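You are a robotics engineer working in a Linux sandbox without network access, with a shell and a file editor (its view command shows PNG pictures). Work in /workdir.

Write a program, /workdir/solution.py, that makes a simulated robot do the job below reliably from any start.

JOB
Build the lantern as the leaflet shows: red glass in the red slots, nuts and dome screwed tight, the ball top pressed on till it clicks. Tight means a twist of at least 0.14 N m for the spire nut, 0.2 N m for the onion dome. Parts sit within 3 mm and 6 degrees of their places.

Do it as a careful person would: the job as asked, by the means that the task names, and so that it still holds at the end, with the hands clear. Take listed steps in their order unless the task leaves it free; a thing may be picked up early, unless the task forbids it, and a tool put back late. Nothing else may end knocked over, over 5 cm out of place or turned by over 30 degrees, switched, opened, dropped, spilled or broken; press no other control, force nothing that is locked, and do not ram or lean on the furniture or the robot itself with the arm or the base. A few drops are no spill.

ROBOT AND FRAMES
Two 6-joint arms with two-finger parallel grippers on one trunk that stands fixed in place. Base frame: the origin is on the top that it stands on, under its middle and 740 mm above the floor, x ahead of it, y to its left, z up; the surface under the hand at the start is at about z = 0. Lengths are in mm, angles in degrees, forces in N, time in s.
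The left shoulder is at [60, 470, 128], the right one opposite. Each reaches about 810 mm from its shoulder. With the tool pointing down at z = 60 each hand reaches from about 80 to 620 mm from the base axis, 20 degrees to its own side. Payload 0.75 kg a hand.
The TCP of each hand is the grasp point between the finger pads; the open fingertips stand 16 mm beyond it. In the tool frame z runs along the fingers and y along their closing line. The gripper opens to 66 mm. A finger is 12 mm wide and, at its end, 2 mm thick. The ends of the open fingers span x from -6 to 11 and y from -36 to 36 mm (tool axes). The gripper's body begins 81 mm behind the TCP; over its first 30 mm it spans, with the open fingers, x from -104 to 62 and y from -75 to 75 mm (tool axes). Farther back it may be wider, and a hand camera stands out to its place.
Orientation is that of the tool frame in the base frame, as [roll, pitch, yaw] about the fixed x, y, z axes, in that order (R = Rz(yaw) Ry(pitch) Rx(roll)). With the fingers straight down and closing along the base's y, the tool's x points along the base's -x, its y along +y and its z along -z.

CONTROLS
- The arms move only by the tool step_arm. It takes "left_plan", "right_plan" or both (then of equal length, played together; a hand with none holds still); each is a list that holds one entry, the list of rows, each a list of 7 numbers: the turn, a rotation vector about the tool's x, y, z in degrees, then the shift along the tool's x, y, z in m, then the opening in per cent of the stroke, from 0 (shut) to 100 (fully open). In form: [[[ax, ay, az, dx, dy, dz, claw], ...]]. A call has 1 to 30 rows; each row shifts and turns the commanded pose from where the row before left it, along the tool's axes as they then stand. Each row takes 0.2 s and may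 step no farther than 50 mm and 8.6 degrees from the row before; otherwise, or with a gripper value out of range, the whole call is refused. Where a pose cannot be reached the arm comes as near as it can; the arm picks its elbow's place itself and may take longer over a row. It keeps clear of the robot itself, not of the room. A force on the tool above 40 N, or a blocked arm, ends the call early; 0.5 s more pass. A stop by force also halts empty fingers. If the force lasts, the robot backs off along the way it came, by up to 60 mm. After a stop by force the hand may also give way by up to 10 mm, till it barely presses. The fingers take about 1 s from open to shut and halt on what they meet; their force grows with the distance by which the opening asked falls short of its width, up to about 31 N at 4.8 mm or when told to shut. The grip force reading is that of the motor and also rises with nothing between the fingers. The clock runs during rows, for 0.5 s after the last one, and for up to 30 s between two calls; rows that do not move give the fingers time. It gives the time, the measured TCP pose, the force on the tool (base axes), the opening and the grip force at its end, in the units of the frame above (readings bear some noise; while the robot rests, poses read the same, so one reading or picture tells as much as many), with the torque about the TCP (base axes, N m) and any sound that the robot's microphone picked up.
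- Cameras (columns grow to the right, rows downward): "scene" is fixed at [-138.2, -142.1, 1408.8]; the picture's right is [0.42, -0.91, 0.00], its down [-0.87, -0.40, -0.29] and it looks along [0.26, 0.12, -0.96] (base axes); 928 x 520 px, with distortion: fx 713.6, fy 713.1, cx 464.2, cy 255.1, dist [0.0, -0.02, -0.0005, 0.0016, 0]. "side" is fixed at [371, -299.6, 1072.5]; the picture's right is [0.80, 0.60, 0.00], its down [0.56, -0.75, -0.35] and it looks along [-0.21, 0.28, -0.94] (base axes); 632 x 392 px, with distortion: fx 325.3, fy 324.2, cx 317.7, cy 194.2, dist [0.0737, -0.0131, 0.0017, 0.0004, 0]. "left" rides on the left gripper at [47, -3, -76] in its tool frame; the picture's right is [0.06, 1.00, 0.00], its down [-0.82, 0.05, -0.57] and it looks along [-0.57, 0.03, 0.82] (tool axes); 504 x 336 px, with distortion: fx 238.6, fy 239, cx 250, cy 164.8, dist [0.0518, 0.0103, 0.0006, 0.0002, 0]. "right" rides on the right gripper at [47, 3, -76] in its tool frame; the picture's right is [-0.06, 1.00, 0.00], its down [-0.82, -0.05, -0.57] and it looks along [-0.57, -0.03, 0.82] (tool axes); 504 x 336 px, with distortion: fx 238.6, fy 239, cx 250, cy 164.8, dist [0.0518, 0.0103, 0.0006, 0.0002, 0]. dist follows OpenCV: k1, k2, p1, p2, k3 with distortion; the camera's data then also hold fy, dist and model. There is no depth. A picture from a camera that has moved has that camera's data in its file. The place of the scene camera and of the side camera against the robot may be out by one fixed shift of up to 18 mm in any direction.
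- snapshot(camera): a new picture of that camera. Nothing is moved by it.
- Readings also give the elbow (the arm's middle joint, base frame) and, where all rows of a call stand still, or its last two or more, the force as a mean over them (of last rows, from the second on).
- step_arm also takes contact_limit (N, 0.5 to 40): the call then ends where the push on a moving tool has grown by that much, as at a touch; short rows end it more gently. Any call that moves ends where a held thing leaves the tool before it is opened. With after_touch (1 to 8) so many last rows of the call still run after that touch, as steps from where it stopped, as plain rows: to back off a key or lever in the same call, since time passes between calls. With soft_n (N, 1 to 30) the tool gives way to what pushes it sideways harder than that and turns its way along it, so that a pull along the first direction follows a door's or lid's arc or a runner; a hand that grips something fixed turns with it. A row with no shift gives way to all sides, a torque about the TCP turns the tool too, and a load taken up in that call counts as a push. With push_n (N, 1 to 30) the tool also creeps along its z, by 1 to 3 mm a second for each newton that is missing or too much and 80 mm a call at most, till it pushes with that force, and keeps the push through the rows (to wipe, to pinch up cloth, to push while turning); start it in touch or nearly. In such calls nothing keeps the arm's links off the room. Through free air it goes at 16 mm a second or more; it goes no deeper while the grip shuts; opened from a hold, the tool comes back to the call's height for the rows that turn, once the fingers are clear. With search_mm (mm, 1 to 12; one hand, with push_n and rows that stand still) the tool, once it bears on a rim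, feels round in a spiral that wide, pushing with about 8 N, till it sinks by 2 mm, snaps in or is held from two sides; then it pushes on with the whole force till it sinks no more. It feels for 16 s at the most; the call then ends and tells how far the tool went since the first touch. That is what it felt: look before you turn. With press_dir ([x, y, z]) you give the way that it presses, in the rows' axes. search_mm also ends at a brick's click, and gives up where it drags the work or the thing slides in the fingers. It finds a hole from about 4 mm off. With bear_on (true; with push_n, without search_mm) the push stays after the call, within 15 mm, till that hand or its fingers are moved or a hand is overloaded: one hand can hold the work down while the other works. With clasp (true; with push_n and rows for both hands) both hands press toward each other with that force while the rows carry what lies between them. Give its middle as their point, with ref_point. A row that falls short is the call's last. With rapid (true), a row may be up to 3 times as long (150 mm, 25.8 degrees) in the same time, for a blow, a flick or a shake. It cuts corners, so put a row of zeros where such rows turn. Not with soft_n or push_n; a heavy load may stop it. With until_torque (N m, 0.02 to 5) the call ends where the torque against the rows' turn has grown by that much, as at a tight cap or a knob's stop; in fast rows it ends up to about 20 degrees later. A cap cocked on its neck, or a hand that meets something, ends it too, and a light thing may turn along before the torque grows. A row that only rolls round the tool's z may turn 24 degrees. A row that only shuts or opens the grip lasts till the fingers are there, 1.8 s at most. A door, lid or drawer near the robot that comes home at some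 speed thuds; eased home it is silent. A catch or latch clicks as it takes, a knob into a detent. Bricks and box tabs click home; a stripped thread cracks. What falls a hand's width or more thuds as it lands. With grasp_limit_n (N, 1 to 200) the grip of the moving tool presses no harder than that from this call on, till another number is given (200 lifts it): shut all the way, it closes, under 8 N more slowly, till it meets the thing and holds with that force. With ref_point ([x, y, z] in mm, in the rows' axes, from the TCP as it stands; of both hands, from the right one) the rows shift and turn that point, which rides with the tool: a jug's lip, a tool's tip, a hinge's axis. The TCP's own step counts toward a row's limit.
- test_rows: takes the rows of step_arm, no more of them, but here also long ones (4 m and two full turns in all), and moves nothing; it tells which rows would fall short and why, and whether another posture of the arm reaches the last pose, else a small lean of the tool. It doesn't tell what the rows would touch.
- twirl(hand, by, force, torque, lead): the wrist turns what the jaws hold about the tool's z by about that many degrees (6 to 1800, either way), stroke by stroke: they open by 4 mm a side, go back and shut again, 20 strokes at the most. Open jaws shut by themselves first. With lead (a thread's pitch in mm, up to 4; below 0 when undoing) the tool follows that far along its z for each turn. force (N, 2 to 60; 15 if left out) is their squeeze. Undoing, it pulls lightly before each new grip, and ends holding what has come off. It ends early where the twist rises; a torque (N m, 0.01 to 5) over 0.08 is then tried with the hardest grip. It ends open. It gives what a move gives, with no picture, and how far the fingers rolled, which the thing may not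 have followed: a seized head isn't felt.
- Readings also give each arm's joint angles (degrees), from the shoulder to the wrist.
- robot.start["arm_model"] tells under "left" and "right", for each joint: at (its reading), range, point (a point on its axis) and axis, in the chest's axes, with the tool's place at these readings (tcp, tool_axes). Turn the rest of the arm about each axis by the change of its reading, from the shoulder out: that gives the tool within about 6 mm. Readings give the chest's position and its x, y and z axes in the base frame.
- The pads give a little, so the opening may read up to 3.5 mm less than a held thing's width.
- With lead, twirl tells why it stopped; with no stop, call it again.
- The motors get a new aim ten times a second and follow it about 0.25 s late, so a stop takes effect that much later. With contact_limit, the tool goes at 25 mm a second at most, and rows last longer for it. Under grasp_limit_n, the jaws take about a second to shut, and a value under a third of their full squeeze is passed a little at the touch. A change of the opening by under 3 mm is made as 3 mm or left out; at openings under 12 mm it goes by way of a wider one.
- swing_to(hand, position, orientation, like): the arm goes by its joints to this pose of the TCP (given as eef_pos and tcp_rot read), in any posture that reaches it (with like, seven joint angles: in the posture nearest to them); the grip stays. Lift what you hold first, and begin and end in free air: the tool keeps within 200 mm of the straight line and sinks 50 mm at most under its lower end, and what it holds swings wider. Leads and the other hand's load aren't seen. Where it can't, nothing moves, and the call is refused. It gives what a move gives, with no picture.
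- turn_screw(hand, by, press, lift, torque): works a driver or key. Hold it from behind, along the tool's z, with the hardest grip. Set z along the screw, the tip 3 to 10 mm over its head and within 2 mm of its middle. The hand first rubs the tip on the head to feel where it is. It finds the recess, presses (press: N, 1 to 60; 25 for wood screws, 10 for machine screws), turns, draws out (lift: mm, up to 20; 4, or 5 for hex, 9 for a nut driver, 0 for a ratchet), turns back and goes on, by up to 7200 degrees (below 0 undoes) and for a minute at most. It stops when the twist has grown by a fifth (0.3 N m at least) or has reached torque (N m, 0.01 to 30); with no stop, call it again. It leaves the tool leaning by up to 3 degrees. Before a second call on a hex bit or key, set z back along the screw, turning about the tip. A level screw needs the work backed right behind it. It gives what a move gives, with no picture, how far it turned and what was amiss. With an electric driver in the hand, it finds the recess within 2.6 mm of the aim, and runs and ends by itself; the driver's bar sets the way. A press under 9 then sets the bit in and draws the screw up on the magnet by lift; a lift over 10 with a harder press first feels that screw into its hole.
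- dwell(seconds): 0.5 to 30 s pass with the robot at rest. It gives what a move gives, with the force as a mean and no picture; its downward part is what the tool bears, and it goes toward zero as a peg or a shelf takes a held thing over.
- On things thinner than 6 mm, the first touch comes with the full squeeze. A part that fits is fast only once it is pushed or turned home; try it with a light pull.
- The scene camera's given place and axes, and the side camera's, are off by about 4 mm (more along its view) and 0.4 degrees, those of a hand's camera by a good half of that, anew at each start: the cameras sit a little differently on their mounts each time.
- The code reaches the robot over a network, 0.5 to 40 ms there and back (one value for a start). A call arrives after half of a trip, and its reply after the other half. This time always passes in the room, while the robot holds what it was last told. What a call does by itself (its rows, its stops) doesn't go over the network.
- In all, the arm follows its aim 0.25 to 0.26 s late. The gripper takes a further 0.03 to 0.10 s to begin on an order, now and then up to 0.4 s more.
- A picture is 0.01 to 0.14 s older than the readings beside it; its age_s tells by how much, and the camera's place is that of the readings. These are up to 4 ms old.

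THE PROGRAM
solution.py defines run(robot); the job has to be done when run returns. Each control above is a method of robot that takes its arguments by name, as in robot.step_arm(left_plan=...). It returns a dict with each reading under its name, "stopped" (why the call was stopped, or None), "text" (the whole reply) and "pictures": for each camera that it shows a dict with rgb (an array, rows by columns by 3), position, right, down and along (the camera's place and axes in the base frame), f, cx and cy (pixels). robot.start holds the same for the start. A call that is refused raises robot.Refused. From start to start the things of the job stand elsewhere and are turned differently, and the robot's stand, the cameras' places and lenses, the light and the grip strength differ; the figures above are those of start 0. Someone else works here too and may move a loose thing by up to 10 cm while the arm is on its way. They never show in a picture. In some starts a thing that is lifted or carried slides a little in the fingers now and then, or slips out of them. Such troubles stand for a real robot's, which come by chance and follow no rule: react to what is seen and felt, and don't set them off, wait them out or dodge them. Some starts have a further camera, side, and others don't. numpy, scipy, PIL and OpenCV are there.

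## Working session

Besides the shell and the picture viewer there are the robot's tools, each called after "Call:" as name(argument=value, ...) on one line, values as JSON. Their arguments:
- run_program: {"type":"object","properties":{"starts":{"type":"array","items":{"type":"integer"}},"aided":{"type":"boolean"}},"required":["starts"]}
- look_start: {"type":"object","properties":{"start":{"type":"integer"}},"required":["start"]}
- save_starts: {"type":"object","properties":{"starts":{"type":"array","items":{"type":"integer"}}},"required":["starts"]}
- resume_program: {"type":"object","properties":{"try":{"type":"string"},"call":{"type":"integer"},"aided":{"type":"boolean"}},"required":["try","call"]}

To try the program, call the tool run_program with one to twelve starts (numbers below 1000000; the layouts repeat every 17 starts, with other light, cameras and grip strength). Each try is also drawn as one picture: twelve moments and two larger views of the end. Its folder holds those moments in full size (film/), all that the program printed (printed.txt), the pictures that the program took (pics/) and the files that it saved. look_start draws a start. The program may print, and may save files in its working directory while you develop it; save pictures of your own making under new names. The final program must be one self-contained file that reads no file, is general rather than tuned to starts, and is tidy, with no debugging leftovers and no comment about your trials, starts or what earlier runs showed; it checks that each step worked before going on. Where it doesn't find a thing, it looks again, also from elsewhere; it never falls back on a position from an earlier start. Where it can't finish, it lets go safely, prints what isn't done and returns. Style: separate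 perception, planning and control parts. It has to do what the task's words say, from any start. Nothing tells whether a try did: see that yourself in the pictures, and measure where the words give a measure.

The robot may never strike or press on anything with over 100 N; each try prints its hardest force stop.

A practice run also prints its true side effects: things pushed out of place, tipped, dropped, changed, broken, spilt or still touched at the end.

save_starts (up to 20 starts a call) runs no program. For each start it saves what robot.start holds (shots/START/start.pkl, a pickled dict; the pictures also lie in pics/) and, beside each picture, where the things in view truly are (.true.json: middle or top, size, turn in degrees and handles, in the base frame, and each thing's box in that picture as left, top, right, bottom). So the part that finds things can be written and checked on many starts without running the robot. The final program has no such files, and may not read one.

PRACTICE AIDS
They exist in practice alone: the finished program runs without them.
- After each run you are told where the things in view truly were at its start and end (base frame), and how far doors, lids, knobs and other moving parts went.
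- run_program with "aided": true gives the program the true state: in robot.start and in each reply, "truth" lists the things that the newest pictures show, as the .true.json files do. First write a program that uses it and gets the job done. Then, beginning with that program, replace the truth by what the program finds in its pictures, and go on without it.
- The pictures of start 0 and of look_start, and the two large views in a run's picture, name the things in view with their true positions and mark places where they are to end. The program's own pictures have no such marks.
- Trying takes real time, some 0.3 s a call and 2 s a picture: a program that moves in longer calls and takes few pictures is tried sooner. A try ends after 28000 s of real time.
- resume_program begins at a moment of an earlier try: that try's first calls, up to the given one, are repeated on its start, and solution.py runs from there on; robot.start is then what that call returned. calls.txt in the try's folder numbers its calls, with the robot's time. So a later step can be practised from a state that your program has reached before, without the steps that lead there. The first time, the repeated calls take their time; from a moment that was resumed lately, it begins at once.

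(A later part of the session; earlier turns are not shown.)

Call:
run_program(starts=[31,32,33,34,35,36,37,38,39,40,41,43], aided=true)

```text
start 31: the program ran to its end; ended at 1438 s after 1179 calls; force stops 0; side effects: none; picture: runs/025_start31/film.png
truly, at the start (base frame, mm): lantern base middle [269.0, -35.0, 63.0], turned -89.0 degrees; candle socket middle [524.0, -349.0, 14.0], turned 131.0 degrees; short candle middle [465.0, -115.0, 29.0], turned -127.0 degrees; lantern column middle [245.0, 392.0, 60.0], turned -97.0 degrees; pierced brass panel middle [438.0, 332.0, 59.0], turned -26.0 degrees; lantern column middle [240.0, 342.0, 60.0], turned -97.0 degrees; red glass panel middle [449.0, 183.0, 59.0], turned -26.0 degrees; lantern column middle [234.0, 292.0, 60.0], turned -97.0 degrees; pierced brass panel middle [442.0, 282.0, 59.0], turned -26.0 degrees; lantern column middle [228.0, 243.0, 60.0], turned -97.0 degrees; red glass panel middle [452.0, 133.0, 59.0], turned -26.0 degrees; lantern column middle [222.0, 193.0, 60.0], turned -97.0 degrees; pierced brass panel middle [445.0, 232.0, 59.0], turned -26.0 degrees; lantern column middle [216.0, 143.0, 60.0], turned -97.0 degrees; red glass panel middle [456.0, 83.0, 59.0], turned -26.0 degrees; lantern roof middle [270.0, -329.0, 14.0], turned 109.0 degrees
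truly, at the end (base frame, mm): lantern base middle [269.0, -36.0, 63.0], turned -91.0 degrees; candle socket middle [269.0, -36.0, 30.0], turned -154.0 degrees; lantern column middle [270.0, 26.0, 64.0], turned -115.0 degrees; pierced brass panel middle [297.0, 9.0, 63.0], turned -31.0 degrees; lantern column middle [216.0, -4.0, 64.0], turned -135.0 degrees; red glass panel middle [244.0, 12.0, 63.0], turned -151.0 degrees; lantern column middle [323.0, -7.0, 64.0], turned -106.0 degrees; pierced brass panel middle [215.0, -34.0, 63.0], turned -91.0 degrees; lantern column middle [215.0, -67.0, 64.0], turned -121.0 degrees; red glass panel middle [323.0, -39.0, 63.0], turned -91.0 degrees; lantern column middle [322.0, -69.0, 64.0], turned -91.0 degrees; pierced brass panel middle [295.0, -83.0, 63.0], turned -151.0 degrees; lantern column middle [268.0, -99.0, 64.0], turned -106.0 degrees; red glass panel middle [242.0, -83.0, 63.0], turned -31.0 degrees; lantern roof middle [269.0, -37.0, 126.0], turned 149.0 degrees; spire nut middle [322.0, -68.0, 129.0], turned 38.0 degrees
troubles 3 | [1179 1438s] PRINT The lantern is built. | [1179 1438s] real 1833.56 cpu 134.94 MB 241

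start 32: the program ran to its end; ended at 1273 s after 991 calls; force stops 0; side effects: none; picture: runs/025_start32/film.png
truly, at the start (base frame, mm): lantern base middle [257.0, -23.0, 63.0], turned -83.0 degrees; candle socket middle [428.0, -263.0, 14.0], turned -56.0 degrees; short candle middle [445.0, -93.0, 29.0], turned 45.0 degrees; lantern column middle [228.0, 368.0, 60.0], turned -72.0 degrees; pierced brass panel middle [447.0, 373.0, 59.0], turned -31.0 degrees; lantern column middle [244.0, 320.0, 60.0], turned -72.0 degrees; red glass panel middle [445.0, 223.0, 59.0], turned -31.0 degrees; lantern column middle [260.0, 273.0, 60.0], turned -72.0 degrees; pierced brass panel middle [446.0, 323.0, 59.0], turned -31.0 degrees; lantern column middle [275.0, 225.0, 60.0], turned -72.0 degrees; red glass panel middle [444.0, 173.0, 59.0], turned -31.0 degrees; lantern column middle [291.0, 178.0, 60.0], turned -72.0 degrees; pierced brass panel middle [445.0, 273.0, 59.0], turned -31.0 degrees; lantern column middle [307.0, 130.0, 60.0], turned -72.0 degrees; red glass panel middle [443.0, 123.0, 59.0], turned -31.0 degrees; lantern roof middle [165.0, -303.0, 14.0], turned -85.0 degrees
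truly, at the end (base frame, mm): lantern base middle [254.0, -29.0, 63.0], turned -84.0 degrees; candle socket middle [253.0, -29.0, 30.0], turned 39.0 degrees; short candle middle [253.0, -29.0, 57.0], turned 67.0 degrees; lantern column middle [247.0, 32.0, 64.0], turned -114.0 degrees; pierced brass panel middle [276.0, 19.0, 63.0], turned -24.0 degrees; lantern column middle [197.0, -5.0, 64.0], turned -100.0 degrees; red glass panel middle [221.0, 13.0, 63.0], turned -144.0 degrees; lantern column middle [303.0, 7.0, 64.0], turned -99.0 degrees; pierced brass panel middle [200.0, -37.0, 63.0], turned -84.0 degrees; lantern column middle [203.0, -66.0, 64.0], turned -97.0 degrees; red glass panel middle [307.0, -23.0, 63.0], turned -84.0 degrees; lantern column middle [310.0, -55.0, 64.0], turned -84.0 degrees; pierced brass panel middle [284.0, -74.0, 63.0], turned -144.0 degrees; lantern column middle [260.0, -92.0, 64.0], turned -81.0 degrees; red glass panel middle [232.0, -79.0, 63.0], turned -24.0 degrees; lantern roof middle [253.0, -29.0, 126.0], turned -84.0 degrees
troubles 0 | [991 1273s] PRINT The lantern is built. | [991 1273s] real 1618.29 cpu 110.55 MB 248

start 33: the program ran to its end; ended at 1121 s after 718 calls; force stops 0; side effects: none; picture: runs/025_start33/film.png
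truly, at the start (base frame, mm): lantern base middle [315.0, -3.0, 63.0], turned -90.0 degrees; candle socket middle [460.0, 20.0, 14.0], turned -40.0 degrees; short candle middle [253.0, -223.0, 29.0], turned -79.0 degrees; lantern column middle [310.0, 445.0, 60.0], turned -103.0 degrees; pierced brass panel middle [450.0, 415.0, 59.0], turned -39.0 degrees; lantern column middle [298.0, 396.0, 60.0], turned -103.0 degrees; red glass panel middle [428.0, 267.0, 59.0], turned -39.0 degrees; lantern column middle [287.0, 347.0, 60.0], turned -103.0 degrees; pierced brass panel middle [443.0, 366.0, 59.0], turned -39.0 degrees; lantern column middle [276.0, 298.0, 60.0], turned -103.0 degrees; red glass panel middle [420.0, 217.0, 59.0], turned -39.0 degrees; lantern column middle [265.0, 250.0, 60.0], turned -103.0 degrees; pierced brass panel middle [435.0, 316.0, 59.0], turned -39.0 degrees; lantern column middle [254.0, 201.0, 60.0], turned -103.0 degrees; red glass panel middle [413.0, 168.0, 59.0], turned -39.0 degrees; lantern roof middle [376.0, -374.0, 14.0], turned 36.0 degrees
truly, at the end (base frame, mm): lantern base middle [315.0, -3.0, 63.0], turned -90.0 degrees; candle socket middle [315.0, -3.0, 30.0], turned 20.0 degrees; short candle middle [315.0, -3.0, 57.0], turned -75.0 degrees; lantern column middle [315.0, 59.0, 64.0], turned -149.0 degrees; pierced brass panel middle [341.0, 44.0, 63.0], turned -30.0 degrees; lantern column middle [261.0, 27.0, 64.0], turned -150.0 degrees; red glass panel middle [287.0, 43.0, 63.0], turned -150.0 degrees; lantern column middle [369.0, 28.0, 64.0], turned -135.0 degrees; pierced brass panel middle [261.0, -3.0, 63.0], turned -90.0 degrees; lantern column middle [262.0, -35.0, 64.0], turned -147.0 degrees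; red glass panel middle [366.0, -4.0, 63.0], turned -90.0 degrees; lantern column middle [369.0, -34.0, 64.0], turned -105.0 degrees; pierced brass panel middle [342.0, -49.0, 63.0], turned -149.0 degrees; lantern column middle [316.0, -65.0, 64.0], turned -108.0 degrees; red glass panel middle [290.0, -50.0, 63.0], turned -30.0 degrees; lantern roof middle [376.0, -374.0, 14.0], turned 36.0 degrees
troubles 12 |  | [718 1121s] real 1333.94 cpu 244.71 MB 242

start 34: the program ran to its end; ended at 1518 s after 1145 calls; force stops 0; side effects: none; picture: runs/025_start34/film.png
truly, at the start (base frame, mm): lantern base middle [316.0, 15.0, 63.0], turned 88.0 degrees; candle socket middle [166.0, 47.0, 14.0], turned 5.0 degrees; short candle middle [419.0, -112.0, 29.0], turned 112.0 degrees; lantern column middle [184.0, 370.0, 60.0], turned -110.0 degrees; pierced brass panel middle [288.0, 449.0, 59.0], turned -29.0 degrees; lantern column middle [167.0, 323.0, 60.0], turned -110.0 degrees; red glass panel middle [292.0, 299.0, 59.0], turned -29.0 degrees; lantern column middle [150.0, 276.0, 60.0], turned -110.0 degrees; pierced brass panel middle [290.0, 399.0, 59.0], turned -29.0 degrees; lantern column middle [133.0, 229.0, 60.0], turned -110.0 degrees; red glass panel middle [293.0, 249.0, 59.0], turned -29.0 degrees; lantern column middle [116.0, 182.0, 60.0], turned -110.0 degrees; pierced brass panel middle [291.0, 349.0, 59.0], turned -29.0 degrees; lantern column middle [99.0, 135.0, 60.0], turned -110.0 degrees; red glass panel middle [294.0, 199.0, 59.0], turned -29.0 degrees; lantern roof middle [272.0, -191.0, 14.0], turned -112.0 degrees
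truly, at the end (base frame, mm): lantern base middle [315.0, 15.0, 63.0], turned 87.0 degrees; candle socket middle [315.0, 15.0, 30.0], turned 34.0 degrees; short candle middle [315.0, 16.0, 57.0], turned 124.0 degrees; lantern column middle [263.0, 49.0, 64.0], turned -138.0 degrees; pierced brass panel middle [291.0, 63.0, 63.0], turned -153.0 degrees; lantern column middle [318.0, 77.0, 64.0], turned -125.0 degrees; red glass panel middle [262.0, 19.0, 63.0], turned -93.0 degrees; lantern column middle [260.0, -13.0, 64.0], turned -108.0 degrees; pierced brass panel middle [286.0, -30.0, 63.0], turned -33.0 degrees; lantern column middle [371.0, 44.0, 64.0], turned -81.0 degrees; red glass panel middle [345.0, 60.0, 63.0], turned -33.0 degrees; lantern column middle [311.0, -47.0, 64.0], turned -139.0 degrees; pierced brass panel middle [369.0, 12.0, 63.0], turned -93.0 degrees; lantern column middle [367.0, -19.0, 64.0], turned -140.0 degrees; red glass panel middle [340.0, -33.0, 63.0], turned -153.0 degrees; lantern roof middle [315.0, 16.0, 126.0], turned -33.0 degrees
troubles 15 | [1145 1518s] PRINT Not fitted: ball | [1145 1518s] real 1939.50 cpu 187.05 MB 235

start 35: the program ran to its end; ended at 1585 s after 1201 calls; force stops 0; side effects: none; picture: runs/025_start35/film.png
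truly, at the start (base frame, mm): lantern base middle [295.0, -98.0, 63.0], turned -104.0 degrees; candle socket middle [430.0, -172.0, 14.0], turned -165.0 degrees; short candle middle [459.0, -266.0, 29.0], turned 60.0 degrees; lantern column middle [307.0, 307.0, 60.0], turned -107.0 degrees; pierced brass panel middle [414.0, 297.0, 59.0], turned -29.0 degrees; lantern column middle [293.0, 259.0, 60.0], turned -107.0 degrees; red glass panel middle [417.0, 147.0, 59.0], turned -29.0 degrees; lantern column middle [279.0, 211.0, 60.0], turned -107.0 degrees; pierced brass panel middle [415.0, 247.0, 59.0], turned -29.0 degrees; lantern column middle [264.0, 163.0, 60.0], turned -107.0 degrees; red glass panel middle [418.0, 97.0, 59.0], turned -29.0 degrees; lantern column middle [250.0, 115.0, 60.0], turned -107.0 degrees; pierced brass panel middle [416.0, 197.0, 59.0], turned -29.0 degrees; lantern column middle [236.0, 67.0, 60.0], turned -107.0 degrees; red glass panel middle [419.0, 47.0, 59.0], turned -29.0 degrees; lantern roof middle [257.0, -337.0, 14.0], turned -74.0 degrees
truly, at the end (base frame, mm): lantern base middle [286.0, -104.0, 63.0], turned -102.0 degrees; candle socket middle [285.0, -104.0, 30.0], turned -164.0 degrees; short candle middle [285.0, -104.0, 57.0], turned 78.0 degrees; lantern column middle [240.0, -63.0, 64.0], turned -147.0 degrees; pierced brass panel middle [233.0, -93.0, 63.0], turned -102.0 degrees; lantern column middle [299.0, -43.0, 64.0], turned -132.0 degrees; red glass panel middle [269.0, -53.0, 63.0], turned 18.0 degrees; lantern column middle [227.0, -124.0, 64.0], turned -113.0 degrees; pierced brass panel middle [325.0, -63.0, 63.0], turned -42.0 degrees; lantern column middle [345.0, -85.0, 64.0], turned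 -99.0 degrees; red glass panel middle [250.0, -144.0, 63.0], turned -42.0 degrees; lantern column middle [274.0, -164.0, 64.0], turned -117.0 degrees; pierced brass panel middle [302.0, -155.0, 63.0], turned -162.0 degrees; lantern column middle [332.0, -145.0, 64.0], turned -132.0 degrees; red glass panel middle [336.0, -114.0, 63.0], turned 78.0 degrees; lantern roof middle [286.0, -104.0, 126.0], turned -102.0 degrees
troubles 7 | [1201 1585s] PRINT The lantern is built. | [1201 1585s] real 1976.84 cpu 176.85 MB 250

start 36: the program ran to its end; ended at 779 s after 548 calls; force stops 0; side effects: none; picture: runs/025_start36/film.png
truly, at the start (base frame, mm): lantern base middle [266.0, -19.0, 63.0], turned -93.0 degrees; candle socket middle [398.0, -93.0, 14.0], turned 98.0 degrees; short candle middle [165.0, -350.0, 29.0], turned -128.0 degrees; lantern column middle [248.0, 364.0, 60.0], turned -80.0 degrees; pierced brass panel middle [377.0, 369.0, 59.0], turned -29.0 degrees; lantern column middle [257.0, 314.0, 60.0], turned -80.0 degrees; red glass panel middle [379.0, 219.0, 59.0], turned -29.0 degrees; lantern column middle [266.0, 265.0, 60.0], turned -80.0 degrees; pierced brass panel middle [377.0, 319.0, 59.0], turned -29.0 degrees; lantern column middle [275.0, 216.0, 60.0], turned -80.0 degrees; red glass panel middle [379.0, 169.0, 59.0], turned -29.0 degrees; lantern column middle [284.0, 167.0, 60.0], turned -80.0 degrees; pierced brass panel middle [378.0, 269.0, 59.0], turned -29.0 degrees; lantern column middle [293.0, 118.0, 60.0], turned -80.0 degrees; red glass panel middle [380.0, 119.0, 59.0], turned -29.0 degrees; lantern roof middle [301.0, -295.0, 14.0], turned -89.0 degrees
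truly, at the end (base frame, mm): lantern base middle [266.0, -19.0, 63.0], turned -93.0 degrees; candle socket middle [266.0, -19.0, 30.0], turned 141.0 degrees; short candle middle [266.0, -19.0, 57.0], turned -101.0 degrees; lantern column middle [269.0, 44.0, 64.0], turned -108.0 degrees; pierced brass panel middle [212.0, -17.0, 63.0], turned -93.0 degrees; lantern column middle [214.0, 16.0, 64.0], turned -130.0 degrees; red glass panel middle [241.0, 29.0, 63.0], turned 27.0 degrees; lantern column middle [321.0, 10.0, 64.0], turned -94.0 degrees; pierced brass panel middle [289.0, -67.0, 63.0], turned -153.0 degrees; lantern column middle [210.0, -47.0, 64.0], turned -108.0 degrees; red glass panel middle [319.0, -21.0, 63.0], turned -94.0 degrees; lantern column middle [317.0, -52.0, 64.0], turned -64.0 degrees; pierced brass panel middle [321.0, 324.0, 8.0], turned 6.0 degrees; lantern column middle [262.0, -80.0, 64.0], turned -93.0 degrees; red glass panel middle [237.0, -64.0, 63.0], turned -33.0 degrees; lantern roof middle [301.0, -295.0, 14.0], turned -89.0 degrees
troubles 1 | [548 779s] PRINT Not fitted: panel, roof, dome, ball, nut, nut, nut | [548 779s] real 961.89 cpu 128.98 MB 250

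start 37: the program ran to its end; ended at 1361 s after 1053 calls; force stops 0; side effects: none; picture: runs/025_start37/film.png
truly, at the start (base frame, mm): lantern base middle [289.0, -57.0, 63.0], turned -94.0 degrees; candle socket middle [137.0, -193.0, 14.0], turned -69.0 degrees; short candle middle [403.0, 50.0, 29.0], turned 24.0 degrees; lantern column middle [300.0, 351.0, 60.0], turned -94.0 degrees; pierced brass panel middle [391.0, 373.0, 59.0], turned -23.0 degrees; lantern column middle [296.0, 301.0, 60.0], turned -94.0 degrees; red glass panel middle [409.0, 224.0, 59.0], turned -23.0 degrees; lantern column middle [293.0, 251.0, 60.0], turned -94.0 degrees; pierced brass panel middle [397.0, 323.0, 59.0], turned -23.0 degrees; lantern column middle [289.0, 202.0, 60.0], turned -94.0 degrees; red glass panel middle [415.0, 174.0, 59.0], turned -23.0 degrees; lantern column middle [286.0, 152.0, 60.0], turned -94.0 degrees; pierced brass panel middle [403.0, 274.0, 59.0], turned -23.0 degrees; lantern column middle [282.0, 102.0, 60.0], turned -94.0 degrees; red glass panel middle [421.0, 125.0, 59.0], turned -23.0 degrees; lantern roof middle [274.0, -342.0, 14.0], turned -1.0 degrees
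truly, at the end (base frame, mm): lantern base middle [287.0, -61.0, 63.0], turned -94.0 degrees; candle socket middle [287.0, -62.0, 30.0], turned -27.0 degrees; lantern column middle [291.0, 0.0, 64.0], turned -140.0 degrees; pierced brass panel middle [316.0, -19.0, 63.0], turned -34.0 degrees; lantern column middle [235.0, -27.0, 64.0], turned -128.0 degrees; red glass panel middle [263.0, -16.0, 63.0], turned 26.0 degrees; lantern column middle [343.0, -34.0, 64.0], turned -109.0 degrees; pierced brass panel middle [233.0, -59.0, 63.0], turned -94.0 degrees; lantern column middle [231.0, -89.0, 64.0], turned -128.0 degrees; red glass panel middle [340.0, -67.0, 63.0], turned -94.0 degrees; lantern column middle [338.0, -97.0, 64.0], turned -111.0 degrees; pierced brass panel middle [309.0, -110.0, 63.0], turned -154.0 degrees; lantern column middle [282.0, -123.0, 64.0], turned -109.0 degrees; red glass panel middle [257.0, -106.0, 63.0], turned -35.0 degrees; lantern roof middle [287.0, -60.0, 126.0], turned 25.0 degrees; spire nut middle [292.0, 0.0, 129.0], turned -93.0 degrees
troubles 1 | [1053 1361s] PRINT The lantern is built. | [1053 1361s] real 1745.98 cpu 127.44 MB 238

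start 38: the program ran to its end; ended at 1550 s after 1208 calls; force stops 0; side effects: none; picture: runs/025_start38/film.png
truly, at the start (base frame, mm): lantern base middle [287.0, -30.0, 63.0], turned -90.0 degrees; candle socket middle [410.0, -54.0, 14.0], turned -37.0 degrees; short candle middle [470.0, -367.0, 29.0], turned 70.0 degrees; lantern column middle [255.0, 371.0, 60.0], turned -87.0 degrees; pierced brass panel middle [448.0, 321.0, 59.0], turned -29.0 degrees; lantern column middle [257.0, 321.0, 60.0], turned -87.0 degrees; red glass panel middle [451.0, 171.0, 59.0], turned -29.0 degrees; lantern column middle [260.0, 271.0, 60.0], turned -87.0 degrees; pierced brass panel middle [449.0, 271.0, 59.0], turned -29.0 degrees; lantern column middle [263.0, 221.0, 60.0], turned -87.0 degrees; red glass panel middle [453.0, 121.0, 59.0], turned -29.0 degrees; lantern column middle [265.0, 171.0, 60.0], turned -87.0 degrees; pierced brass panel middle [450.0, 221.0, 59.0], turned -29.0 degrees; lantern column middle [268.0, 121.0, 60.0], turned -87.0 degrees; red glass panel middle [454.0, 71.0, 59.0], turned -29.0 degrees; lantern roof middle [278.0, -294.0, 14.0], turned 57.0 degrees
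truly, at the end (base frame, mm): lantern base middle [285.0, -32.0, 63.0], turned -91.0 degrees; candle socket middle [285.0, -32.0, 30.0], turned -39.0 degrees; short candle middle [286.0, -32.0, 57.0], turned 101.0 degrees; lantern column middle [286.0, 30.0, 64.0], turned -119.0 degrees; pierced brass panel middle [313.0, 14.0, 63.0], turned -31.0 degrees; lantern column middle [232.0, 0.0, 64.0], turned -121.0 degrees; red glass panel middle [259.0, 15.0, 63.0], turned 29.0 degrees; lantern column middle [339.0, -2.0, 64.0], turned -106.0 degrees; lantern column middle [230.0, -62.0, 64.0], turned -106.0 degrees; red glass panel middle [339.0, -32.0, 63.0], turned -91.0 degrees; lantern column middle [339.0, -63.0, 64.0], turned -122.0 degrees; pierced brass panel middle [313.0, -78.0, 63.0], turned -151.0 degrees; lantern column middle [284.0, -95.0, 64.0], turned -107.0 degrees; red glass panel middle [259.0, -79.0, 63.0], turned -31.0 degrees; lantern roof middle [285.0, -32.0, 126.0], turned 29.0 degrees; spire nut middle [338.0, -64.0, 129.0], turned 23.0 degrees
troubles 3 | [1208 1550s] PRINT The lantern is built. | [1208 1550s] real 1942.22 cpu 184.68 MB 243

start 39: the program ran to its end; ended at 1390 s after 1095 calls; force stops 2, the hardest at 43 N; side effects: none; picture: runs/025_start39/film.png
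truly, at the start (base frame, mm): lantern base middle [247.0, -27.0, 63.0], turned -89.0 degrees; candle socket middle [512.0, -415.0, 14.0], turned 11.0 degrees; short candle middle [388.0, -121.0, 29.0], turned -100.0 degrees; lantern column middle [130.0, 351.0, 60.0], turned -62.0 degrees; pierced brass panel middle [373.0, 370.0, 59.0], turned -24.0 degrees; lantern column middle [153.0, 307.0, 60.0], turned -62.0 degrees; red glass panel middle [388.0, 221.0, 59.0], turned -24.0 degrees; lantern column middle [176.0, 263.0, 60.0], turned -62.0 degrees; pierced brass panel middle [378.0, 320.0, 59.0], turned -24.0 degrees; lantern column middle [199.0, 219.0, 60.0], turned -62.0 degrees; red glass panel middle [394.0, 171.0, 59.0], turned -24.0 degrees; lantern column middle [223.0, 174.0, 60.0], turned -62.0 degrees; pierced brass panel middle [383.0, 270.0, 59.0], turned -24.0 degrees; lantern column middle [246.0, 130.0, 60.0], turned -62.0 degrees; red glass panel middle [399.0, 121.0, 59.0], turned -24.0 degrees; lantern roof middle [261.0, -277.0, 14.0], turned -84.0 degrees
truly, at the end (base frame, mm): lantern base middle [243.0, -35.0, 63.0], turned -91.0 degrees; candle socket middle [243.0, -35.0, 30.0], turned 68.0 degrees; lantern column middle [244.0, 27.0, 64.0], turned -16.0 degrees; pierced brass panel middle [272.0, 11.0, 63.0], turned -31.0 degrees; lantern column middle [190.0, -4.0, 64.0], turned -76.0 degrees; red glass panel middle [216.0, 11.0, 63.0], turned -151.0 degrees; lantern column middle [297.0, -5.0, 64.0], turned -61.0 degrees; pierced brass panel middle [190.0, -36.0, 63.0], turned -91.0 degrees; lantern column middle [190.0, -66.0, 64.0], turned -60.0 degrees; red glass panel middle [294.0, -38.0, 63.0], turned -91.0 degrees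; lantern column middle [296.0, -68.0, 64.0], turned -57.0 degrees; pierced brass panel middle [268.0, -83.0, 63.0], turned -151.0 degrees; lantern column middle [242.0, -98.0, 64.0], turned -75.0 degrees; red glass panel middle [217.0, -82.0, 63.0], turned -31.0 degrees; lantern roof middle [243.0, -35.0, 126.0], turned -91.0 degrees; spire nut middle [244.0, 27.0, 129.0], turned -159.0 degrees
troubles 1 | [1095 1390s] PRINT The lantern is built. | [1095 1390s] real 1764.94 cpu 141.40 MB 238

start 40: the program ran to its end; ended at 1534 s after 1158 calls; force stops 0; side effects: none; picture: runs/025_start40/film.png
truly, at the start (base frame, mm): lantern base middle [287.0, -30.0, 63.0], turned -90.0 degrees; candle socket middle [472.0, -152.0, 14.0], turned -131.0 degrees; short candle middle [433.0, -59.0, 29.0], turned -93.0 degrees; lantern column middle [225.0, 409.0, 60.0], turned -97.0 degrees; pierced brass panel middle [331.0, 350.0, 59.0], turned -7.0 degrees; lantern column middle [219.0, 360.0, 60.0], turned -97.0 degrees; red glass panel middle [391.0, 212.0, 59.0], turned -7.0 degrees; lantern column middle [213.0, 310.0, 60.0], turned -97.0 degrees; pierced brass panel middle [351.0, 304.0, 59.0], turned -7.0 degrees; lantern column middle [207.0, 260.0, 60.0], turned -97.0 degrees; red glass panel middle [411.0, 167.0, 59.0], turned -7.0 degrees; lantern column middle [201.0, 211.0, 60.0], turned -97.0 degrees; pierced brass panel middle [371.0, 258.0, 59.0], turned -7.0 degrees; lantern column middle [194.0, 161.0, 60.0], turned -97.0 degrees; red glass panel middle [431.0, 121.0, 59.0], turned -7.0 degrees; lantern roof middle [234.0, -356.0, 14.0], turned 118.0 degrees
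truly, at the end (base frame, mm): lantern base middle [281.0, -34.0, 63.0], turned -86.0 degrees; short candle middle [282.0, -35.0, 57.0], turned -61.0 degrees; lantern column middle [277.0, 28.0, 64.0], turned -131.0 degrees; pierced brass panel middle [305.0, 11.0, 63.0], turned -26.0 degrees; lantern column middle [226.0, -7.0, 64.0], turned -133.0 degrees; red glass panel middle [251.0, 10.0, 63.0], turned 33.0 degrees; lantern column middle [333.0, 0.0, 64.0], turned -102.0 degrees; pierced brass panel middle [228.0, -37.0, 63.0], turned -86.0 degrees; lantern column middle [230.0, -69.0, 64.0], turned -117.0 degrees; red glass panel middle [332.0, -32.0, 63.0], turned -86.0 degrees; lantern column middle [337.0, -62.0, 64.0], turned -87.0 degrees; pierced brass panel middle [310.0, -80.0, 63.0], turned -146.0 degrees; lantern column middle [285.0, -97.0, 64.0], turned -117.0 degrees; red glass panel middle [257.0, -85.0, 63.0], turned -26.0 degrees; lantern roof middle [281.0, -34.0, 126.0], turned 154.0 degrees; spire nut middle [277.0, 28.0, 129.0], turned -129.0 degrees
troubles 2 | [1158 1534s] PRINT The lantern is built. | [1158 1534s] real 1982.44 cpu 189.33 MB 236

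start 41: the program ran to its end; ended at 1445 s after 1083 calls; force stops 0; side effects: none; picture: runs/025_start41/film.png
truly, at the start (base frame, mm): lantern base middle [264.0, -9.0, 63.0], turned -105.0 degrees; candle socket middle [396.0, -276.0, 14.0], turned 180.0 degrees; short candle middle [136.0, 42.0, 29.0], turned 75.0 degrees; lantern column middle [192.0, 459.0, 60.0], turned -86.0 degrees; pierced brass panel middle [396.0, 432.0, 59.0], turned -35.0 degrees; lantern column middle [195.0, 409.0, 60.0], turned -86.0 degrees; red glass panel middle [383.0, 283.0, 59.0], turned -35.0 degrees; lantern column middle [199.0, 359.0, 60.0], turned -86.0 degrees; pierced brass panel middle [392.0, 382.0, 59.0], turned -35.0 degrees; lantern column middle [202.0, 309.0, 60.0], turned -86.0 degrees; red glass panel middle [379.0, 233.0, 59.0], turned -35.0 degrees; lantern column middle [205.0, 259.0, 60.0], turned -86.0 degrees; pierced brass panel middle [387.0, 332.0, 59.0], turned -35.0 degrees; lantern column middle [208.0, 209.0, 60.0], turned -86.0 degrees; red glass panel middle [374.0, 183.0, 59.0], turned -35.0 degrees; lantern roof middle [150.0, -308.0, 14.0], turned -107.0 degrees
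truly, at the end (base frame, mm): lantern base middle [261.0, -11.0, 63.0], turned -103.0 degrees; candle socket middle [261.0, -10.0, 30.0], turned -151.0 degrees; short candle middle [261.0, -11.0, 57.0], turned 47.0 degrees; lantern column middle [216.0, 31.0, 64.0], turned -103.0 degrees; pierced brass panel middle [208.0, 0.0, 63.0], turned -103.0 degrees; lantern column middle [276.0, 50.0, 64.0], turned -118.0 degrees; red glass panel middle [246.0, 41.0, 63.0], turned 17.0 degrees; lantern column middle [202.0, -30.0, 64.0], turned -134.0 degrees; pierced brass panel middle [298.0, 28.0, 63.0], turned -43.0 degrees; lantern column middle [320.0, 8.0, 64.0], turned -103.0 degrees; red glass panel middle [224.0, -52.0, 63.0], turned -43.0 degrees; lantern column middle [248.0, -71.0, 64.0], turned -101.0 degrees; pierced brass panel middle [277.0, -62.0, 63.0], turned -163.0 degrees; lantern column middle [307.0, -52.0, 64.0], turned -96.0 degrees; red glass panel middle [316.0, -23.0, 63.0], turned -103.0 degrees; lantern roof middle [261.0, -11.0, 126.0], turned 17.0 degrees
troubles 1 | [1083 1445s] PRINT The lantern is built. | [1083 1445s] real 1853.54 cpu 158.83 MB 248

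start 43: the program ran to its end; ended at 863 s after 605 calls; force stops 0; side effects: none; picture: runs/025_start43/film.png
truly, at the start (base frame, mm): lantern base middle [209.0, 38.0, 63.0], turned -91.0 degrees; candle socket middle [59.0, -217.0, 14.0], turned -49.0 degrees; short candle middle [387.0, -124.0, 29.0], turned 2.0 degrees; lantern column middle [206.0, 444.0, 60.0], turned -90.0 degrees; pierced brass panel middle [297.0, 446.0, 59.0], turned -24.0 degrees; lantern column middle [206.0, 394.0, 60.0], turned -90.0 degrees; red glass panel middle [311.0, 297.0, 59.0], turned -24.0 degrees; lantern column middle [206.0, 344.0, 60.0], turned -90.0 degrees; pierced brass panel middle [301.0, 396.0, 59.0], turned -24.0 degrees; lantern column middle [205.0, 294.0, 60.0], turned -90.0 degrees; red glass panel middle [316.0, 247.0, 59.0], turned -24.0 degrees; lantern column middle [205.0, 244.0, 60.0], turned -90.0 degrees; pierced brass panel middle [306.0, 346.0, 59.0], turned -24.0 degrees; lantern column middle [205.0, 194.0, 60.0], turned -90.0 degrees; red glass panel middle [321.0, 197.0, 59.0], turned -24.0 degrees; lantern roof middle [269.0, -303.0, 14.0], turned 162.0 degrees
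truly, at the end (base frame, mm): lantern base middle [209.0, 39.0, 63.0], turned -91.0 degrees; candle socket middle [210.0, 39.0, 30.0], turned -156.0 degrees; short candle middle [210.0, 39.0, 57.0], turned 47.0 degrees; lantern column middle [210.0, 100.0, 64.0], turned -91.0 degrees; pierced brass panel middle [237.0, -8.0, 63.0], turned -151.0 degrees; lantern column middle [156.0, 71.0, 64.0], turned -146.0 degrees; red glass panel middle [319.0, 184.0, 63.0], turned -27.0 degrees; lantern column middle [263.0, 68.0, 64.0], turned -107.0 degrees; pierced brass panel middle [184.0, 86.0, 63.0], turned -151.0 degrees; lantern column middle [155.0, 9.0, 64.0], turned -110.0 degrees; red glass panel middle [154.0, 40.0, 63.0], turned 89.0 degrees; lantern column middle [263.0, 6.0, 64.0], turned -93.0 degrees; pierced brass panel middle [263.0, 36.0, 63.0], turned -91.0 degrees; lantern column middle [208.0, -24.0, 64.0], turned -106.0 degrees; red glass panel middle [181.0, -7.0, 63.0], turned -31.0 degrees; lantern roof middle [269.0, -303.0, 14.0], turned 162.0 degrees
troubles 3 | [605 863s] PRINT Not fitted: panel, roof, dome, ball, nut, nut, nut | [605 863s] real 1103.91 cpu 158.04 MB 251
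```

```bash
cd /workdir && for s in 31 33 34 35 36 37 38 39 40 41 43; do echo "== $s"; grep -E "TROUBLE|HUNTED|PRINT [^T]|REPLY step" runs/025_start$s/trace.txt | cut -c1-210 | head -14; done; tail -15 runs/025_start33/trace.txt | cut -c1-200
```

```text
== 31
[448 605s] TROUBLE the panel is not in the left hand [444.65 184.6   92.29] ['take', 'check_width'] TRUE red glass panel [451.0, 184.0, 59.0] yaw -24.0 tilt 4 z [12.0, 107.0]
[545 719s] REPLY step_arm stopped in row 3 (left hand): the held thing left the tool; the commanded pose is now the measured one
[546 720s] TROUBLE the panel is not in the left hand [436.86 286.85  91.16] ['take', 'check_width'] TRUE pierced brass panel [440.0, 280.0, 59.0] yaw -24.0 tilt 0 z [12.0, 106.0]
[1018 1275s] REPLY step_arm stopped in row 3 (right hand): the held thing left the tool; the commanded pose is now the measured one
[1019 1276s] TROUBLE the dome is not in the right hand [ 440.13 -408.41   67.23] ['take', 'check_width'] 
[1175 1431s] REPLY step_arm heard: snap
== 33
[535 732s] REPLY step_arm left hand out of reach, approached as far as the arm can: row 1 (row 1: the arm would meet the robot's body; short by 7.0 mm and 0.0 degrees)
[538 734s] REPLY step_arm left hand out of reach, approached as far as the arm can: row 1 (row 1: the arm would meet the robot's body; short by 8.0 mm and 1.0 degrees)
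[538 734s] TROUBLE the left hand doesn't get down to the nut [ 98.02 -63.9    9.27] ['take'] 
[551 758s] TROUBLE the nut is not between the left fingers [ 98.54 -64.98   9.03] ['take'] 
[592 860s] TROUBLE the left hand doesn't get down to the nut [459.07  80.71   8.91] ['take'] 
[599 878s] TROUBLE the left hand doesn't get down to the nut [458.25  82.3    9.24] ['take'] 
[612 905s] TROUBLE the nut is not between the left fingers [459.33  81.18   9.08] ['take'] 
[630 944s] TROUBLE the left hand doesn't get down to the nut [459.18  78.99   8.69] ['take'] 
[640 968s] TROUBLE the left hand doesn't get down to the nut [457.74  80.47   8.58] ['take'] 
[653 990s] TROUBLE the nut is not between the left fingers [457.77  79.81   8.79] ['take'] 
[677 1034s] TROUBLE the nut is not between the left fingers [458.88  78.93   9.16] ['take'] 
[697 1077s] TROUBLE the left hand doesn't get down to the nut [458.93  78.88   8.86] ['take'] 
[704 1094s] TROUBLE the left hand doesn't get down to the nut [459.27  78.59   8.81] ['take'] 
[706 1108s] REPLY step_arm left hand out of reach, approached as far as the arm can: row 2 (row 2: the arm is stretched; short by 2.0 mm and 8.0 degrees)
== 34
[581 806s] TROUBLE the right arm has no clear way [ 139.09 -254.35    8.77] ['take', '_travel2', 'travel'] 
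[582 811s] TROUBLE the right arm has no clear way [ 139.09 -254.35    8.77] ['take', '_travel2', 'travel'] 
[583 818s] TROUBLE the right arm has no clear way [ 139.09 -254.35    8.77] ['take', '_travel2', 'travel'] 
[1089 1464s] TROUBLE a pose is out of the right arm's reach [315.97  16.52 195.53] ['fasten', 'press', 'settle', 'lower', 'aim'] 
[1094 1468s] TROUBLE a pose is out of the right arm's reach [315.95  16.3  194.7 ] ['fasten', 'regrip', 'settle', 'lower', 'aim'] 
[1099 1473s] TROUBLE a pose is out of the right arm's reach [316.04  16.29 194.72] ['fasten', 'regrip', 'settle', 'lower', 'aim'] 
[1104 1478s] TROUBLE a pose is out of the right arm's reach [316.08  16.14 194.8 ] ['fasten', 'regrip', 'settle', 'lower', 'aim'] 
[1109 1482s] TROUBLE a pose is out of the right arm's reach [316.04  15.95 194.88] ['fasten', 'regrip', 'settle', 'lower', 'aim'] 
[1114 1487s] TROUBLE a pose is out of the right arm's reach [316.02  15.86 195.  ] ['fasten', 'regrip', 'settle', 'lower', 'aim'] 
[1119 1491s] TROUBLE a pose is out of the right arm's reach [316.08  15.83 195.01] ['fasten', 'regrip', 'settle', 'lower', 'aim'] 
[1124 1496s] TROUBLE a pose is out of the right arm's reach [316.1   15.75 195.09] ['fasten', 'regrip', 'settle', 'lower', 'aim'] 
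[1129 1500s] TROUBLE a pose is out of the right arm's reach [315.94  15.92 195.1 ] ['fasten', 'regrip', 'settle', 'lower', 'aim'] 
[1134 1505s] TROUBLE a pose is out of the right arm's reach [316.07  16.08 194.95] ['fasten', 'regrip', 'settle', 'lower', 'aim'] 
[1139 1509s] TROUBLE a pose is out of the right arm's reach [316.1   16.1  194.87] ['fasten', 'regrip', 'settle', 'lower', 'aim'] 
== 35
[678 925s] TROUBLE the right hand doesn't get down to the nut [ 516.88 -386.25    9.19] ['take'] 
[685 940s] TROUBLE the right hand doesn't get down to the nut [ 518.12 -383.9     8.57] ['take'] 
[692 955s] TROUBLE the right hand doesn't get down to the nut [ 517.2  -384.91    8.2 ] ['take'] 
[723 993s] TROUBLE the right hand doesn't get down to the nut [ 511.23 -364.81    9.52] ['take'] 
[730 1009s] TROUBLE the right hand doesn't get down to the nut [ 512.19 -364.34    9.21] ['take'] 
[737 1025s] TROUBLE the right hand doesn't get down to the nut [ 511.42 -365.02    9.37] ['take'] 
[1079 1453s] TROUBLE the dome is not where it was [ 402.91 -359.25   28.32] ['take', 'observe_loose'] 
[1197 1578s] REPLY step_arm heard: snap
== 36
[433 592s] REPLY step_arm stopped in row 4 (left hand): the held thing left the tool; the commanded pose is now the measured one
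[434 592s] TROUBLE the left arm was stopped on its way [279.24 234.45 186.44] ['insert', 'bring', '_travel2', 'travel', 'follow'] TRUE pierced brass panel [378.0, 319.0, 59.0] yaw -29.0 tilt 2 z [12.0, 106.0]
[448 617s] HUNTED panel 4016.34 match 0.90 shares [0.84, 0.95, 0.94] [319.53 323.58   9.12] tilt 88.40 head -84.38 TRUE pierced brass panel [321.0, 324.0, 8.0] yaw 6.0 tilt 91 z [0.0, 16.0]
[448 617s] PRINT no arm can bring this panel to that place
[502 695s] PRINT no arm can bring this panel to that place
[546 755s] PRINT no arm can bring this panel to that place
[546 755s] PRINT Stopped: no panel can be brought to its place.
[548 779s] PRINT Not fitted: panel, roof, dome, ball, nut, nut, nut
== 37
[604 822s] TROUBLE the roof is not where it was [ 275.61 -342.61   14.51] ['take', 'observe_loose'] TRUE lantern roof [217.0, -346.0, 14.0] yaw 3.0 tilt 0 z [0.0, 28.0]
[1049 1354s] REPLY step_arm heard: snap
== 38
[328 450s] REPLY step_arm stopped in row 3 (left hand): the held thing left the tool; the commanded pose is now the measured one
[329 451s] TROUBLE the panel is not in the left hand [455.68  68.4   91.53] ['take', 'check_width'] TRUE red glass panel [452.0, 69.0, 59.0] yaw -29.0 tilt 0 z [12.0, 106.0]
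[411 534s] REPLY step_arm heard: thud | stopped in row 19 (left hand): the held thing left the tool; the commanded pose is now the measured one
[412 535s] TROUBLE the left arm was stopped on its way [242.93  57.94 211.93] ['insert', 'bring', '_travel2', 'travel', 'follow'] TRUE red glass panel [341.0, -29.0, 63.0] yaw -90.0 tilt 0 z [16.0, 110.0]
[426 560s] HUNTED panel 4673.31 match 0.98 shares [0.89, 0.93, 0.91] [211.73 114.47   1.55] tilt 89.63 head -61.85 TRUE red glass panel [207.0, 117.0, 1.0] yaw -151.0 tilt 90 z [0.0, 2.0]
[1174 1498s] TROUBLE the ball is not where it was [ 288.44 -162.68   10.79] ['take', 'observe_loose'] 
[1204 1543s] REPLY step_arm heard: snap
== 39
[545 713s] TROUBLE the nut is not where it was [142.51 115.1    9.5 ] ['take', 'observe_loose'] 
[577 760s] REPLY step_arm stopped in row 1 (left hand): the force on the tool passed its limit at 43 N (the readings are from after the stop); the commanded pose is now the measured one
[630 837s] REPLY step_arm stopped in row 2 (right hand): the force on the tool passed its limit at 40 N (the readings are from after the stop); the commanded pose is now the measured one
[1091 1384s] REPLY step_arm heard: snap
== 40
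[549 754s] TROUBLE the nut is not where it was [108.82  85.32   9.27] ['take', 'observe_loose'] 
[842 1160s] REPLY step_arm stopped in row 2 (right hand): the held thing left the tool; the commanded pose is now the measured one
[843 1160s] TROUBLE the right wrist was stopped [237.13 -56.99 130.96] ['fasten', 'screw', 'run_down', 'roll'] 
[1154 1526s] REPLY step_arm heard: snap
== 41
[177 307s] TROUBLE the nut is not where it was put [140.  115.    9.5] ['check_placed'] 
[1078 1437s] REPLY step_arm heard: snap
== 43
[157 287s] TROUBLE the nut is not where it was [356.36  86.43   9.2 ] ['take', 'observe_loose'] 
[485 662s] TROUBLE the panel is not where it was [296.17 380.56  59.65] ['take', 'observe_loose'] TRUE red glass panel [299.0, 190.0, 69.0] yaw -29.0 tilt 8 z [22.0, 115.0]
[512 704s] HUNTED panel 630.20 match 0.60 shares [None, None, None] [285.48 279.76  13.74] tilt 87.23 head -89.05 TRUE red glass panel [299.0, 190.0, 69.0] yaw -29.0 tilt 8 z [22.0, 115.0]
[512 704s] PRINT no arm can bring this panel to that place
[520 728s] TROUBLE the panel is not between the left fingers [294.81 333.35  59.63] ['take'] TRUE red glass panel [299.0, 190.0, 69.0] yaw -29.0 tilt 8 z [22.0, 115.0]
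[542 764s] HUNTED panel 2172.82 match 0.59 shares [0.84, 0.87, 0.89] [245.64 179.91  21.3 ] tilt 80.31 head 146.43 TRUE red glass panel [250.0, 180.0, 27.0] yaw 60.0 tilt 88 z [22.0, 31.0]
[567 797s] REPLY step_arm stopped in row 1 (left hand): the held thing left the tool; the commanded pose is now the measured one
[603 839s] PRINT no arm can bring this panel to that place
[603 839s] PRINT Stopped: no panel can be brought to its place.
[605 863s] PRINT Not fitted: panel, roof, dome, ball, nut, nut, nut
[718 1121s] PRINT     self.discover(views, (point[:2] - 300, point[:2] + 300))
    ~~~~~~~~~~~~~^^^^^^^^^^^^^^^^^^^^^^^^^^^^^^^^^^^^^^^^^^^
  File "solution.py", line 2022, in discover
    return self.discover_small(small, views, area) if small else []
           ~~~~~~~~~~~~~~~~~~~^^^^^^^^^^^^^^^^^^^^
  File "solution.py", line 1968, in discover_small
    here = min(self.arms, key=self.is_parked).tool[:3, 3]
           ~~~^^^^^^^^^^^^^^^^^^^^^^^^^^^^^^^
  File "solution.py", line 1855, in is_parked
    return np.abs(arm.hand.q - PARKED).max() < 12
                  ~~~~~~~~~~~^~~~~~~~
TypeError: unsupported operand type(s) for -: 'NoneType' and 'float'

[718 1121s] CHECKPOINT end call 718
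[718 1121s] real 1333.94 cpu 244.71 MB 242
```

```bash
cd /workdir && awk -F'[][ ]' '$2>=578 && $2<=614' runs/025_start33/trace.txt | cut -c1-190 | grep -v "fit [0-9]* \(base\|roof\)\|CHECKP\|PRINT"; echo; awk -F'[][ ]' '$2>=668 && $2<=705' runs/025_start35/trace.txt | cut -c1-190 | grep -v "fit [0-9]* \(base\|roof\)\|CHECKP\|PRINT"
```

```text
[578 831s] settle 5.50 [ 0.35  0.12 -0.31  0.04 -0.14  0.13] [-0.25 -0.21 -0.16 -0.11  0.04  0.11]
[579 832s] settle 3.00 [-0.18  0.93  0.78  0.11 -0.29  0.21] [-0.49 -0.29 -0.   -0.13  0.08  0.03]
[580 833s] settle 2.60 [-0.6   0.09 -0.44 -0.01 -0.07 -0.22] [-0.37 -0.95 -0.39 -0.16  0.17 -0.09]
[581 834s] settle 2.20 [-0.08  0.15 -0.53  0.2  -0.06  0.02] [ 0.05 -1.01 -0.17 -0.15  0.19  0.04]
[582 834s] sink -2 reached 0.56 [0.04 0.32 2.56 0.42 0.13 0.07] [0.1, 3.4, 6.2]
[585 837s] fit 585 nut match 0.61 n 82 cost 1.06 d [-1.38  0.32 -0.57 -0.01 -0.02  0.01]
[585 837s] placed nut [-1.2   0.2  -0.12 -0.03 -0.05  0.  ]
[585 837s] move nut left 11.81 tilt 90.00 grip 8 19 5 direct False [183.49 115.52   9.5 ]
[588 856s] fit 588 nut match 0.39 n 76 cost 2.94 d [ 1.02 -0.75  0.44 -0.78 -0.08 -0.07]
[589 858s] settle 18 [ 3.9  -6.18 30.3  -1.47 -0.84 -0.26] [0. 0. 0. 0. 0. 0.]
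[590 859s] settle 8 [ 0.24 -2.75 17.41 -0.99 -0.18  0.13] [ -2.73   4.33 -10.     0.44   0.25   0.16]
[591 859s] fit 591 nut match 0.46 n 102 cost 3.34 d [ 1.    0.41 -0.61 -0.2  -0.22 -0.05]
[592 860s] settle 4 [ 1.08 -3.68 21.34 -1.14 -0.58  0.23] [ -2.73   4.33 -10.     0.44   0.25   0.16]
[592 860s] TROUBLE the left hand doesn't get down to the nut [459.07  80.71   8.91] ['take'] 
[593 861s] move nut left 10.51 tilt 90.00 grip 8 19 5 direct False [183.49 115.52   9.5 ]
[595 874s] fit 595 nut match 0.35 n 84 cost 1.18 d [-0.06 -0.49  0.88 -0.42 -0.15 -0.02]
[596 876s] settle 18 [ 4.15 -5.92 28.17 -1.44 -0.67 -0.2 ] [0. 0. 0. 0. 0. 0.]
[597 877s] settle 8 [ 0.8  -2.83 16.5  -0.99 -0.11 -0.13] [ -2.9    4.15 -10.     0.43   0.2    0.12]
[598 877s] fit 598 nut match 0.41 n 107 cost 9.02 d [-0.42 -0.62  0.32  2.72 -0.82  0.01]
[599 878s] settle 4 [ 0.65 -4.32 21.19 -1.56 -0.43  0.05] [ -2.9    4.15 -10.     0.43   0.2    0.12]
[599 878s] TROUBLE the left hand doesn't get down to the nut [458.25  82.3    9.24] ['take'] 
[600 880s] move nut left 11.12 tilt 72.00 grip 8 19 5 direct False [ 97.57 109.72   9.5 ]
[602 896s] fit 602 nut match 0.39 n 63 cost 5.17 d [ 1.32  0.62 -0.35 -0.5  -0.16 -0.03]
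[603 897s] settle 18 [ 4.58 -6.36 30.88 -1.53 -0.7   0.08] [0. 0. 0. 0. 0. 0.]
[604 899s] settle 8 [ 0.38 -3.11 20.38 -1.13 -0.19  0.09] [ -3.21   4.45 -10.     0.46   0.21  -0.05]
[605 899s] fit 605 nut match 0.43 n 96 cost 2.25 d [-0.09 -0.   -0.82 -1.18 -0.25  0.02]
[606 900s] settle 4 [ 0.29 -3.68 21.1  -1.18 -0.33 -0.3 ] [ -3.21   4.45 -10.     0.46   0.21  -0.05]
[607 900s] settle 0.50 [-0.42  0.12 20.45 -0.56 -0.29  0.33] [ -3.41   7.03 -10.     0.81   0.31   0.13]
[608 901s] settle 0.10 [-0.61 -0.15 18.93 -0.47  0.1  -0.16] [ -3.12   6.94 -10.     0.98   0.39  -0.07]
[609 902s] settle -0.30 [ 0.88 -1.1  20.37 -0.5  -0.2  -0.16] [ -2.69   7.05 -10.     1.12   0.37   0.03]
[610 903s] settle -0.70 [ 0.44 -0.49 19.48 -0.4  -0.11 -0.23] [ -3.3    7.82 -10.     1.27   0.43   0.13]
[611 904s] settle -1.10 [ 1.01  0.7  19.02 -0.17 -0.21  0.44] [ -3.61   8.   -10.     1.39   0.46   0.26]
[612 905s] gripped nut 0.00 17.40 [-10.7, 13.4, 0.1]
[612 905s] TROUBLE the nut is not between the left fingers [459.33  81.18   9.08] ['take'] 

[668 907s] settle 1.40 [ 1.58  0.29  1.41  0.07 -0.69  0.09] [-4.8  -0.05 -5.42  0.06  0.91 -0.08]
[669 908s] sink -2 reached 3.38 [ 2.22  0.84  5.38  0.44 -0.92 -0.12] [8.3, 0.7, 16.1]
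[672 910s] fit 672 nut match 0.35 n 88 cost 2.74 d [-0.07  2.33  3.49  1.96 -0.03  0.02]
[672 910s] placed nut [-0.01  2.21  3.29  1.95 -0.02 -0.  ]
[672 910s] move nut right 6.87 tilt 42.00 grip 8 19 5 direct False [ 515.   -365.      0.33]
[674 921s] fit 674 nut match 0.46 n 81 cost 6.58 d [-0.65  0.46  0.64 -2.64  0.53  0.06]
[675 922s] settle 18 [ 2.59 -1.03  3.68  0.03 -0.68 -0.55] [0. 0. 0. 0. 0. 0.]
[676 924s] settle 8 [ 4.44 -0.26 12.19  0.51 -1.14 -0.92] [-1.81  0.72 -1.84 -0.01  0.21  0.33]
[677 924s] fit 677 nut match 0.64 n 95 cost 9.55 d [ 1.13 -0.08  2.2   1.49  0.32 -0.05] LOOSE
[678 925s] settle 4 [ 6.76  1.19 16.04  1.37 -0.98 -1.79] [-1.81  0.72 -1.84 -0.01  0.21  0.33]
[678 925s] TROUBLE the right hand doesn't get down to the nut [ 516.88 -386.25    9.19] ['take'] 
[679 926s] move nut right 7.62 tilt 52.00 grip 8 19 5 direct False [ 515.   -365.      1.98]
[681 937s] fit 681 nut match 0.36 n 77 cost 5.56 d [ 0.03  0.09 -1.99 -1.41  0.41 -0.01]
[682 938s] settle 18 [ 0.6  -0.09  3.71 -0.02 -0.26 -0.09] [0. 0. 0. 0. 0. 0.]
[683 939s] settle 8 [ 4.51  1.13 10.49  0.42 -1.08 -0.95] [-0.42  0.06 -1.85  0.01  0.08  0.05]
[684 939s] fit 684 nut match 0.46 n 92 cost 8.22 d [ 1.21  0.28 -0.84 -0.45  0.84 -0.08]
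[685 940s] settle 4 [ 6.24  0.83 14.33  0.72 -1.45 -1.33] [-0.42  0.06 -1.85  0.01  0.08  0.05]
[685 940s] TROUBLE the right hand doesn't get down to the nut [ 518.12 -383.9     8.57] ['take'] 
[686 942s] move nut right 8.61 tilt 42.00 grip 8 19 5 direct False [ 515.   -365.      0.33]
[688 951s] fit 688 nut match 0.57 n 79 cost 11.36 d [-1.38 -0.83 -0.23  0.32  1.5   0.05]
[689 953s] settle 18 [ 1.59 -0.21  3.67  0.11 -0.16 -0.42] [0. 0. 0. 0. 0. 0.]
[690 954s] settle 8 [ 4.51  0.33 11.07  0.57 -0.65 -1.2 ] [-1.11  0.14 -1.84 -0.03  0.05  0.25]
[691 954s] fit 691 nut match 0.63 n 95 cost 17.52 d [0.89 0.39 1.36 1.6  1.05 0.01]
[692 955s] settle 4 [ 6.72  0.56 15.33  0.82 -0.78 -1.36] [-1.11  0.14 -1.84 -0.03  0.05  0.25]
[692 955s] TROUBLE the right hand doesn't get down to the nut [ 517.2  -384.91    8.2 ] ['take'] 
[693 956s] move nut right 8.74 tilt 90.00 grip 8 19 5 direct False [ 515.48 -351.51    9.5 ]
[695 964s] fit 695 nut match 0.51 n 82 cost 6.93 d [ 0.84 -0.7  -2.09 -0.43  0.7  -0.09]
[696 966s] settle 18 [ 0.3  -0.38  0.72 -0.2  -0.33 -0.11] [0. 0. 0. 0. 0. 0.]
[697 967s] settle 8 [ 0.17  0.92  1.52  0.07 -0.25 -0.35] [-0.21  0.26 -0.36  0.06  0.1   0.06]
[698 967s] fit 698 nut match 0.46 n 110 cost 0.70 d [-0.16 -0.22 -0.42 -0.42  0.25 -0.02]
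[699 968s] settle 4 [ 0.82  2.05  3.32  0.25 -0.37 -0.2 ] [-0.21  0.26 -0.36  0.06  0.1   0.06]
[700 968s] settle 0.50 [ 1.56  2.85  4.87  0.52 -0.79 -0.26] [-0.79 -1.17 -2.02 -0.01  0.21  0.18]
[701 969s] settle 0.10 [ 1.59  2.98  4.69  0.63 -0.81  0.04] [-1.88 -3.16 -4.46 -0.17  0.45  0.34]
[702 970s] settle -0.30 [ 2.03  2.94  4.05  0.61 -1.01  0.01] [-2.99 -5.25 -6.8  -0.36  0.69  0.31]
[703 971s] settle -0.70 [ 2.15  2.92  3.64  0.6  -1.11 -0.  ] [-4.41 -7.31 -8.83 -0.54  0.99  0.3 ]
[704 971s] settle -1.10 [ 2.05  2.92  3.54  0.6  -1.11 -0.  ] [ -5.92  -8.   -10.    -0.73   1.32   0.3 ]
[705 973s] gripped nut 17.70 28.90 [1.1, 3.2, 14.0]
```

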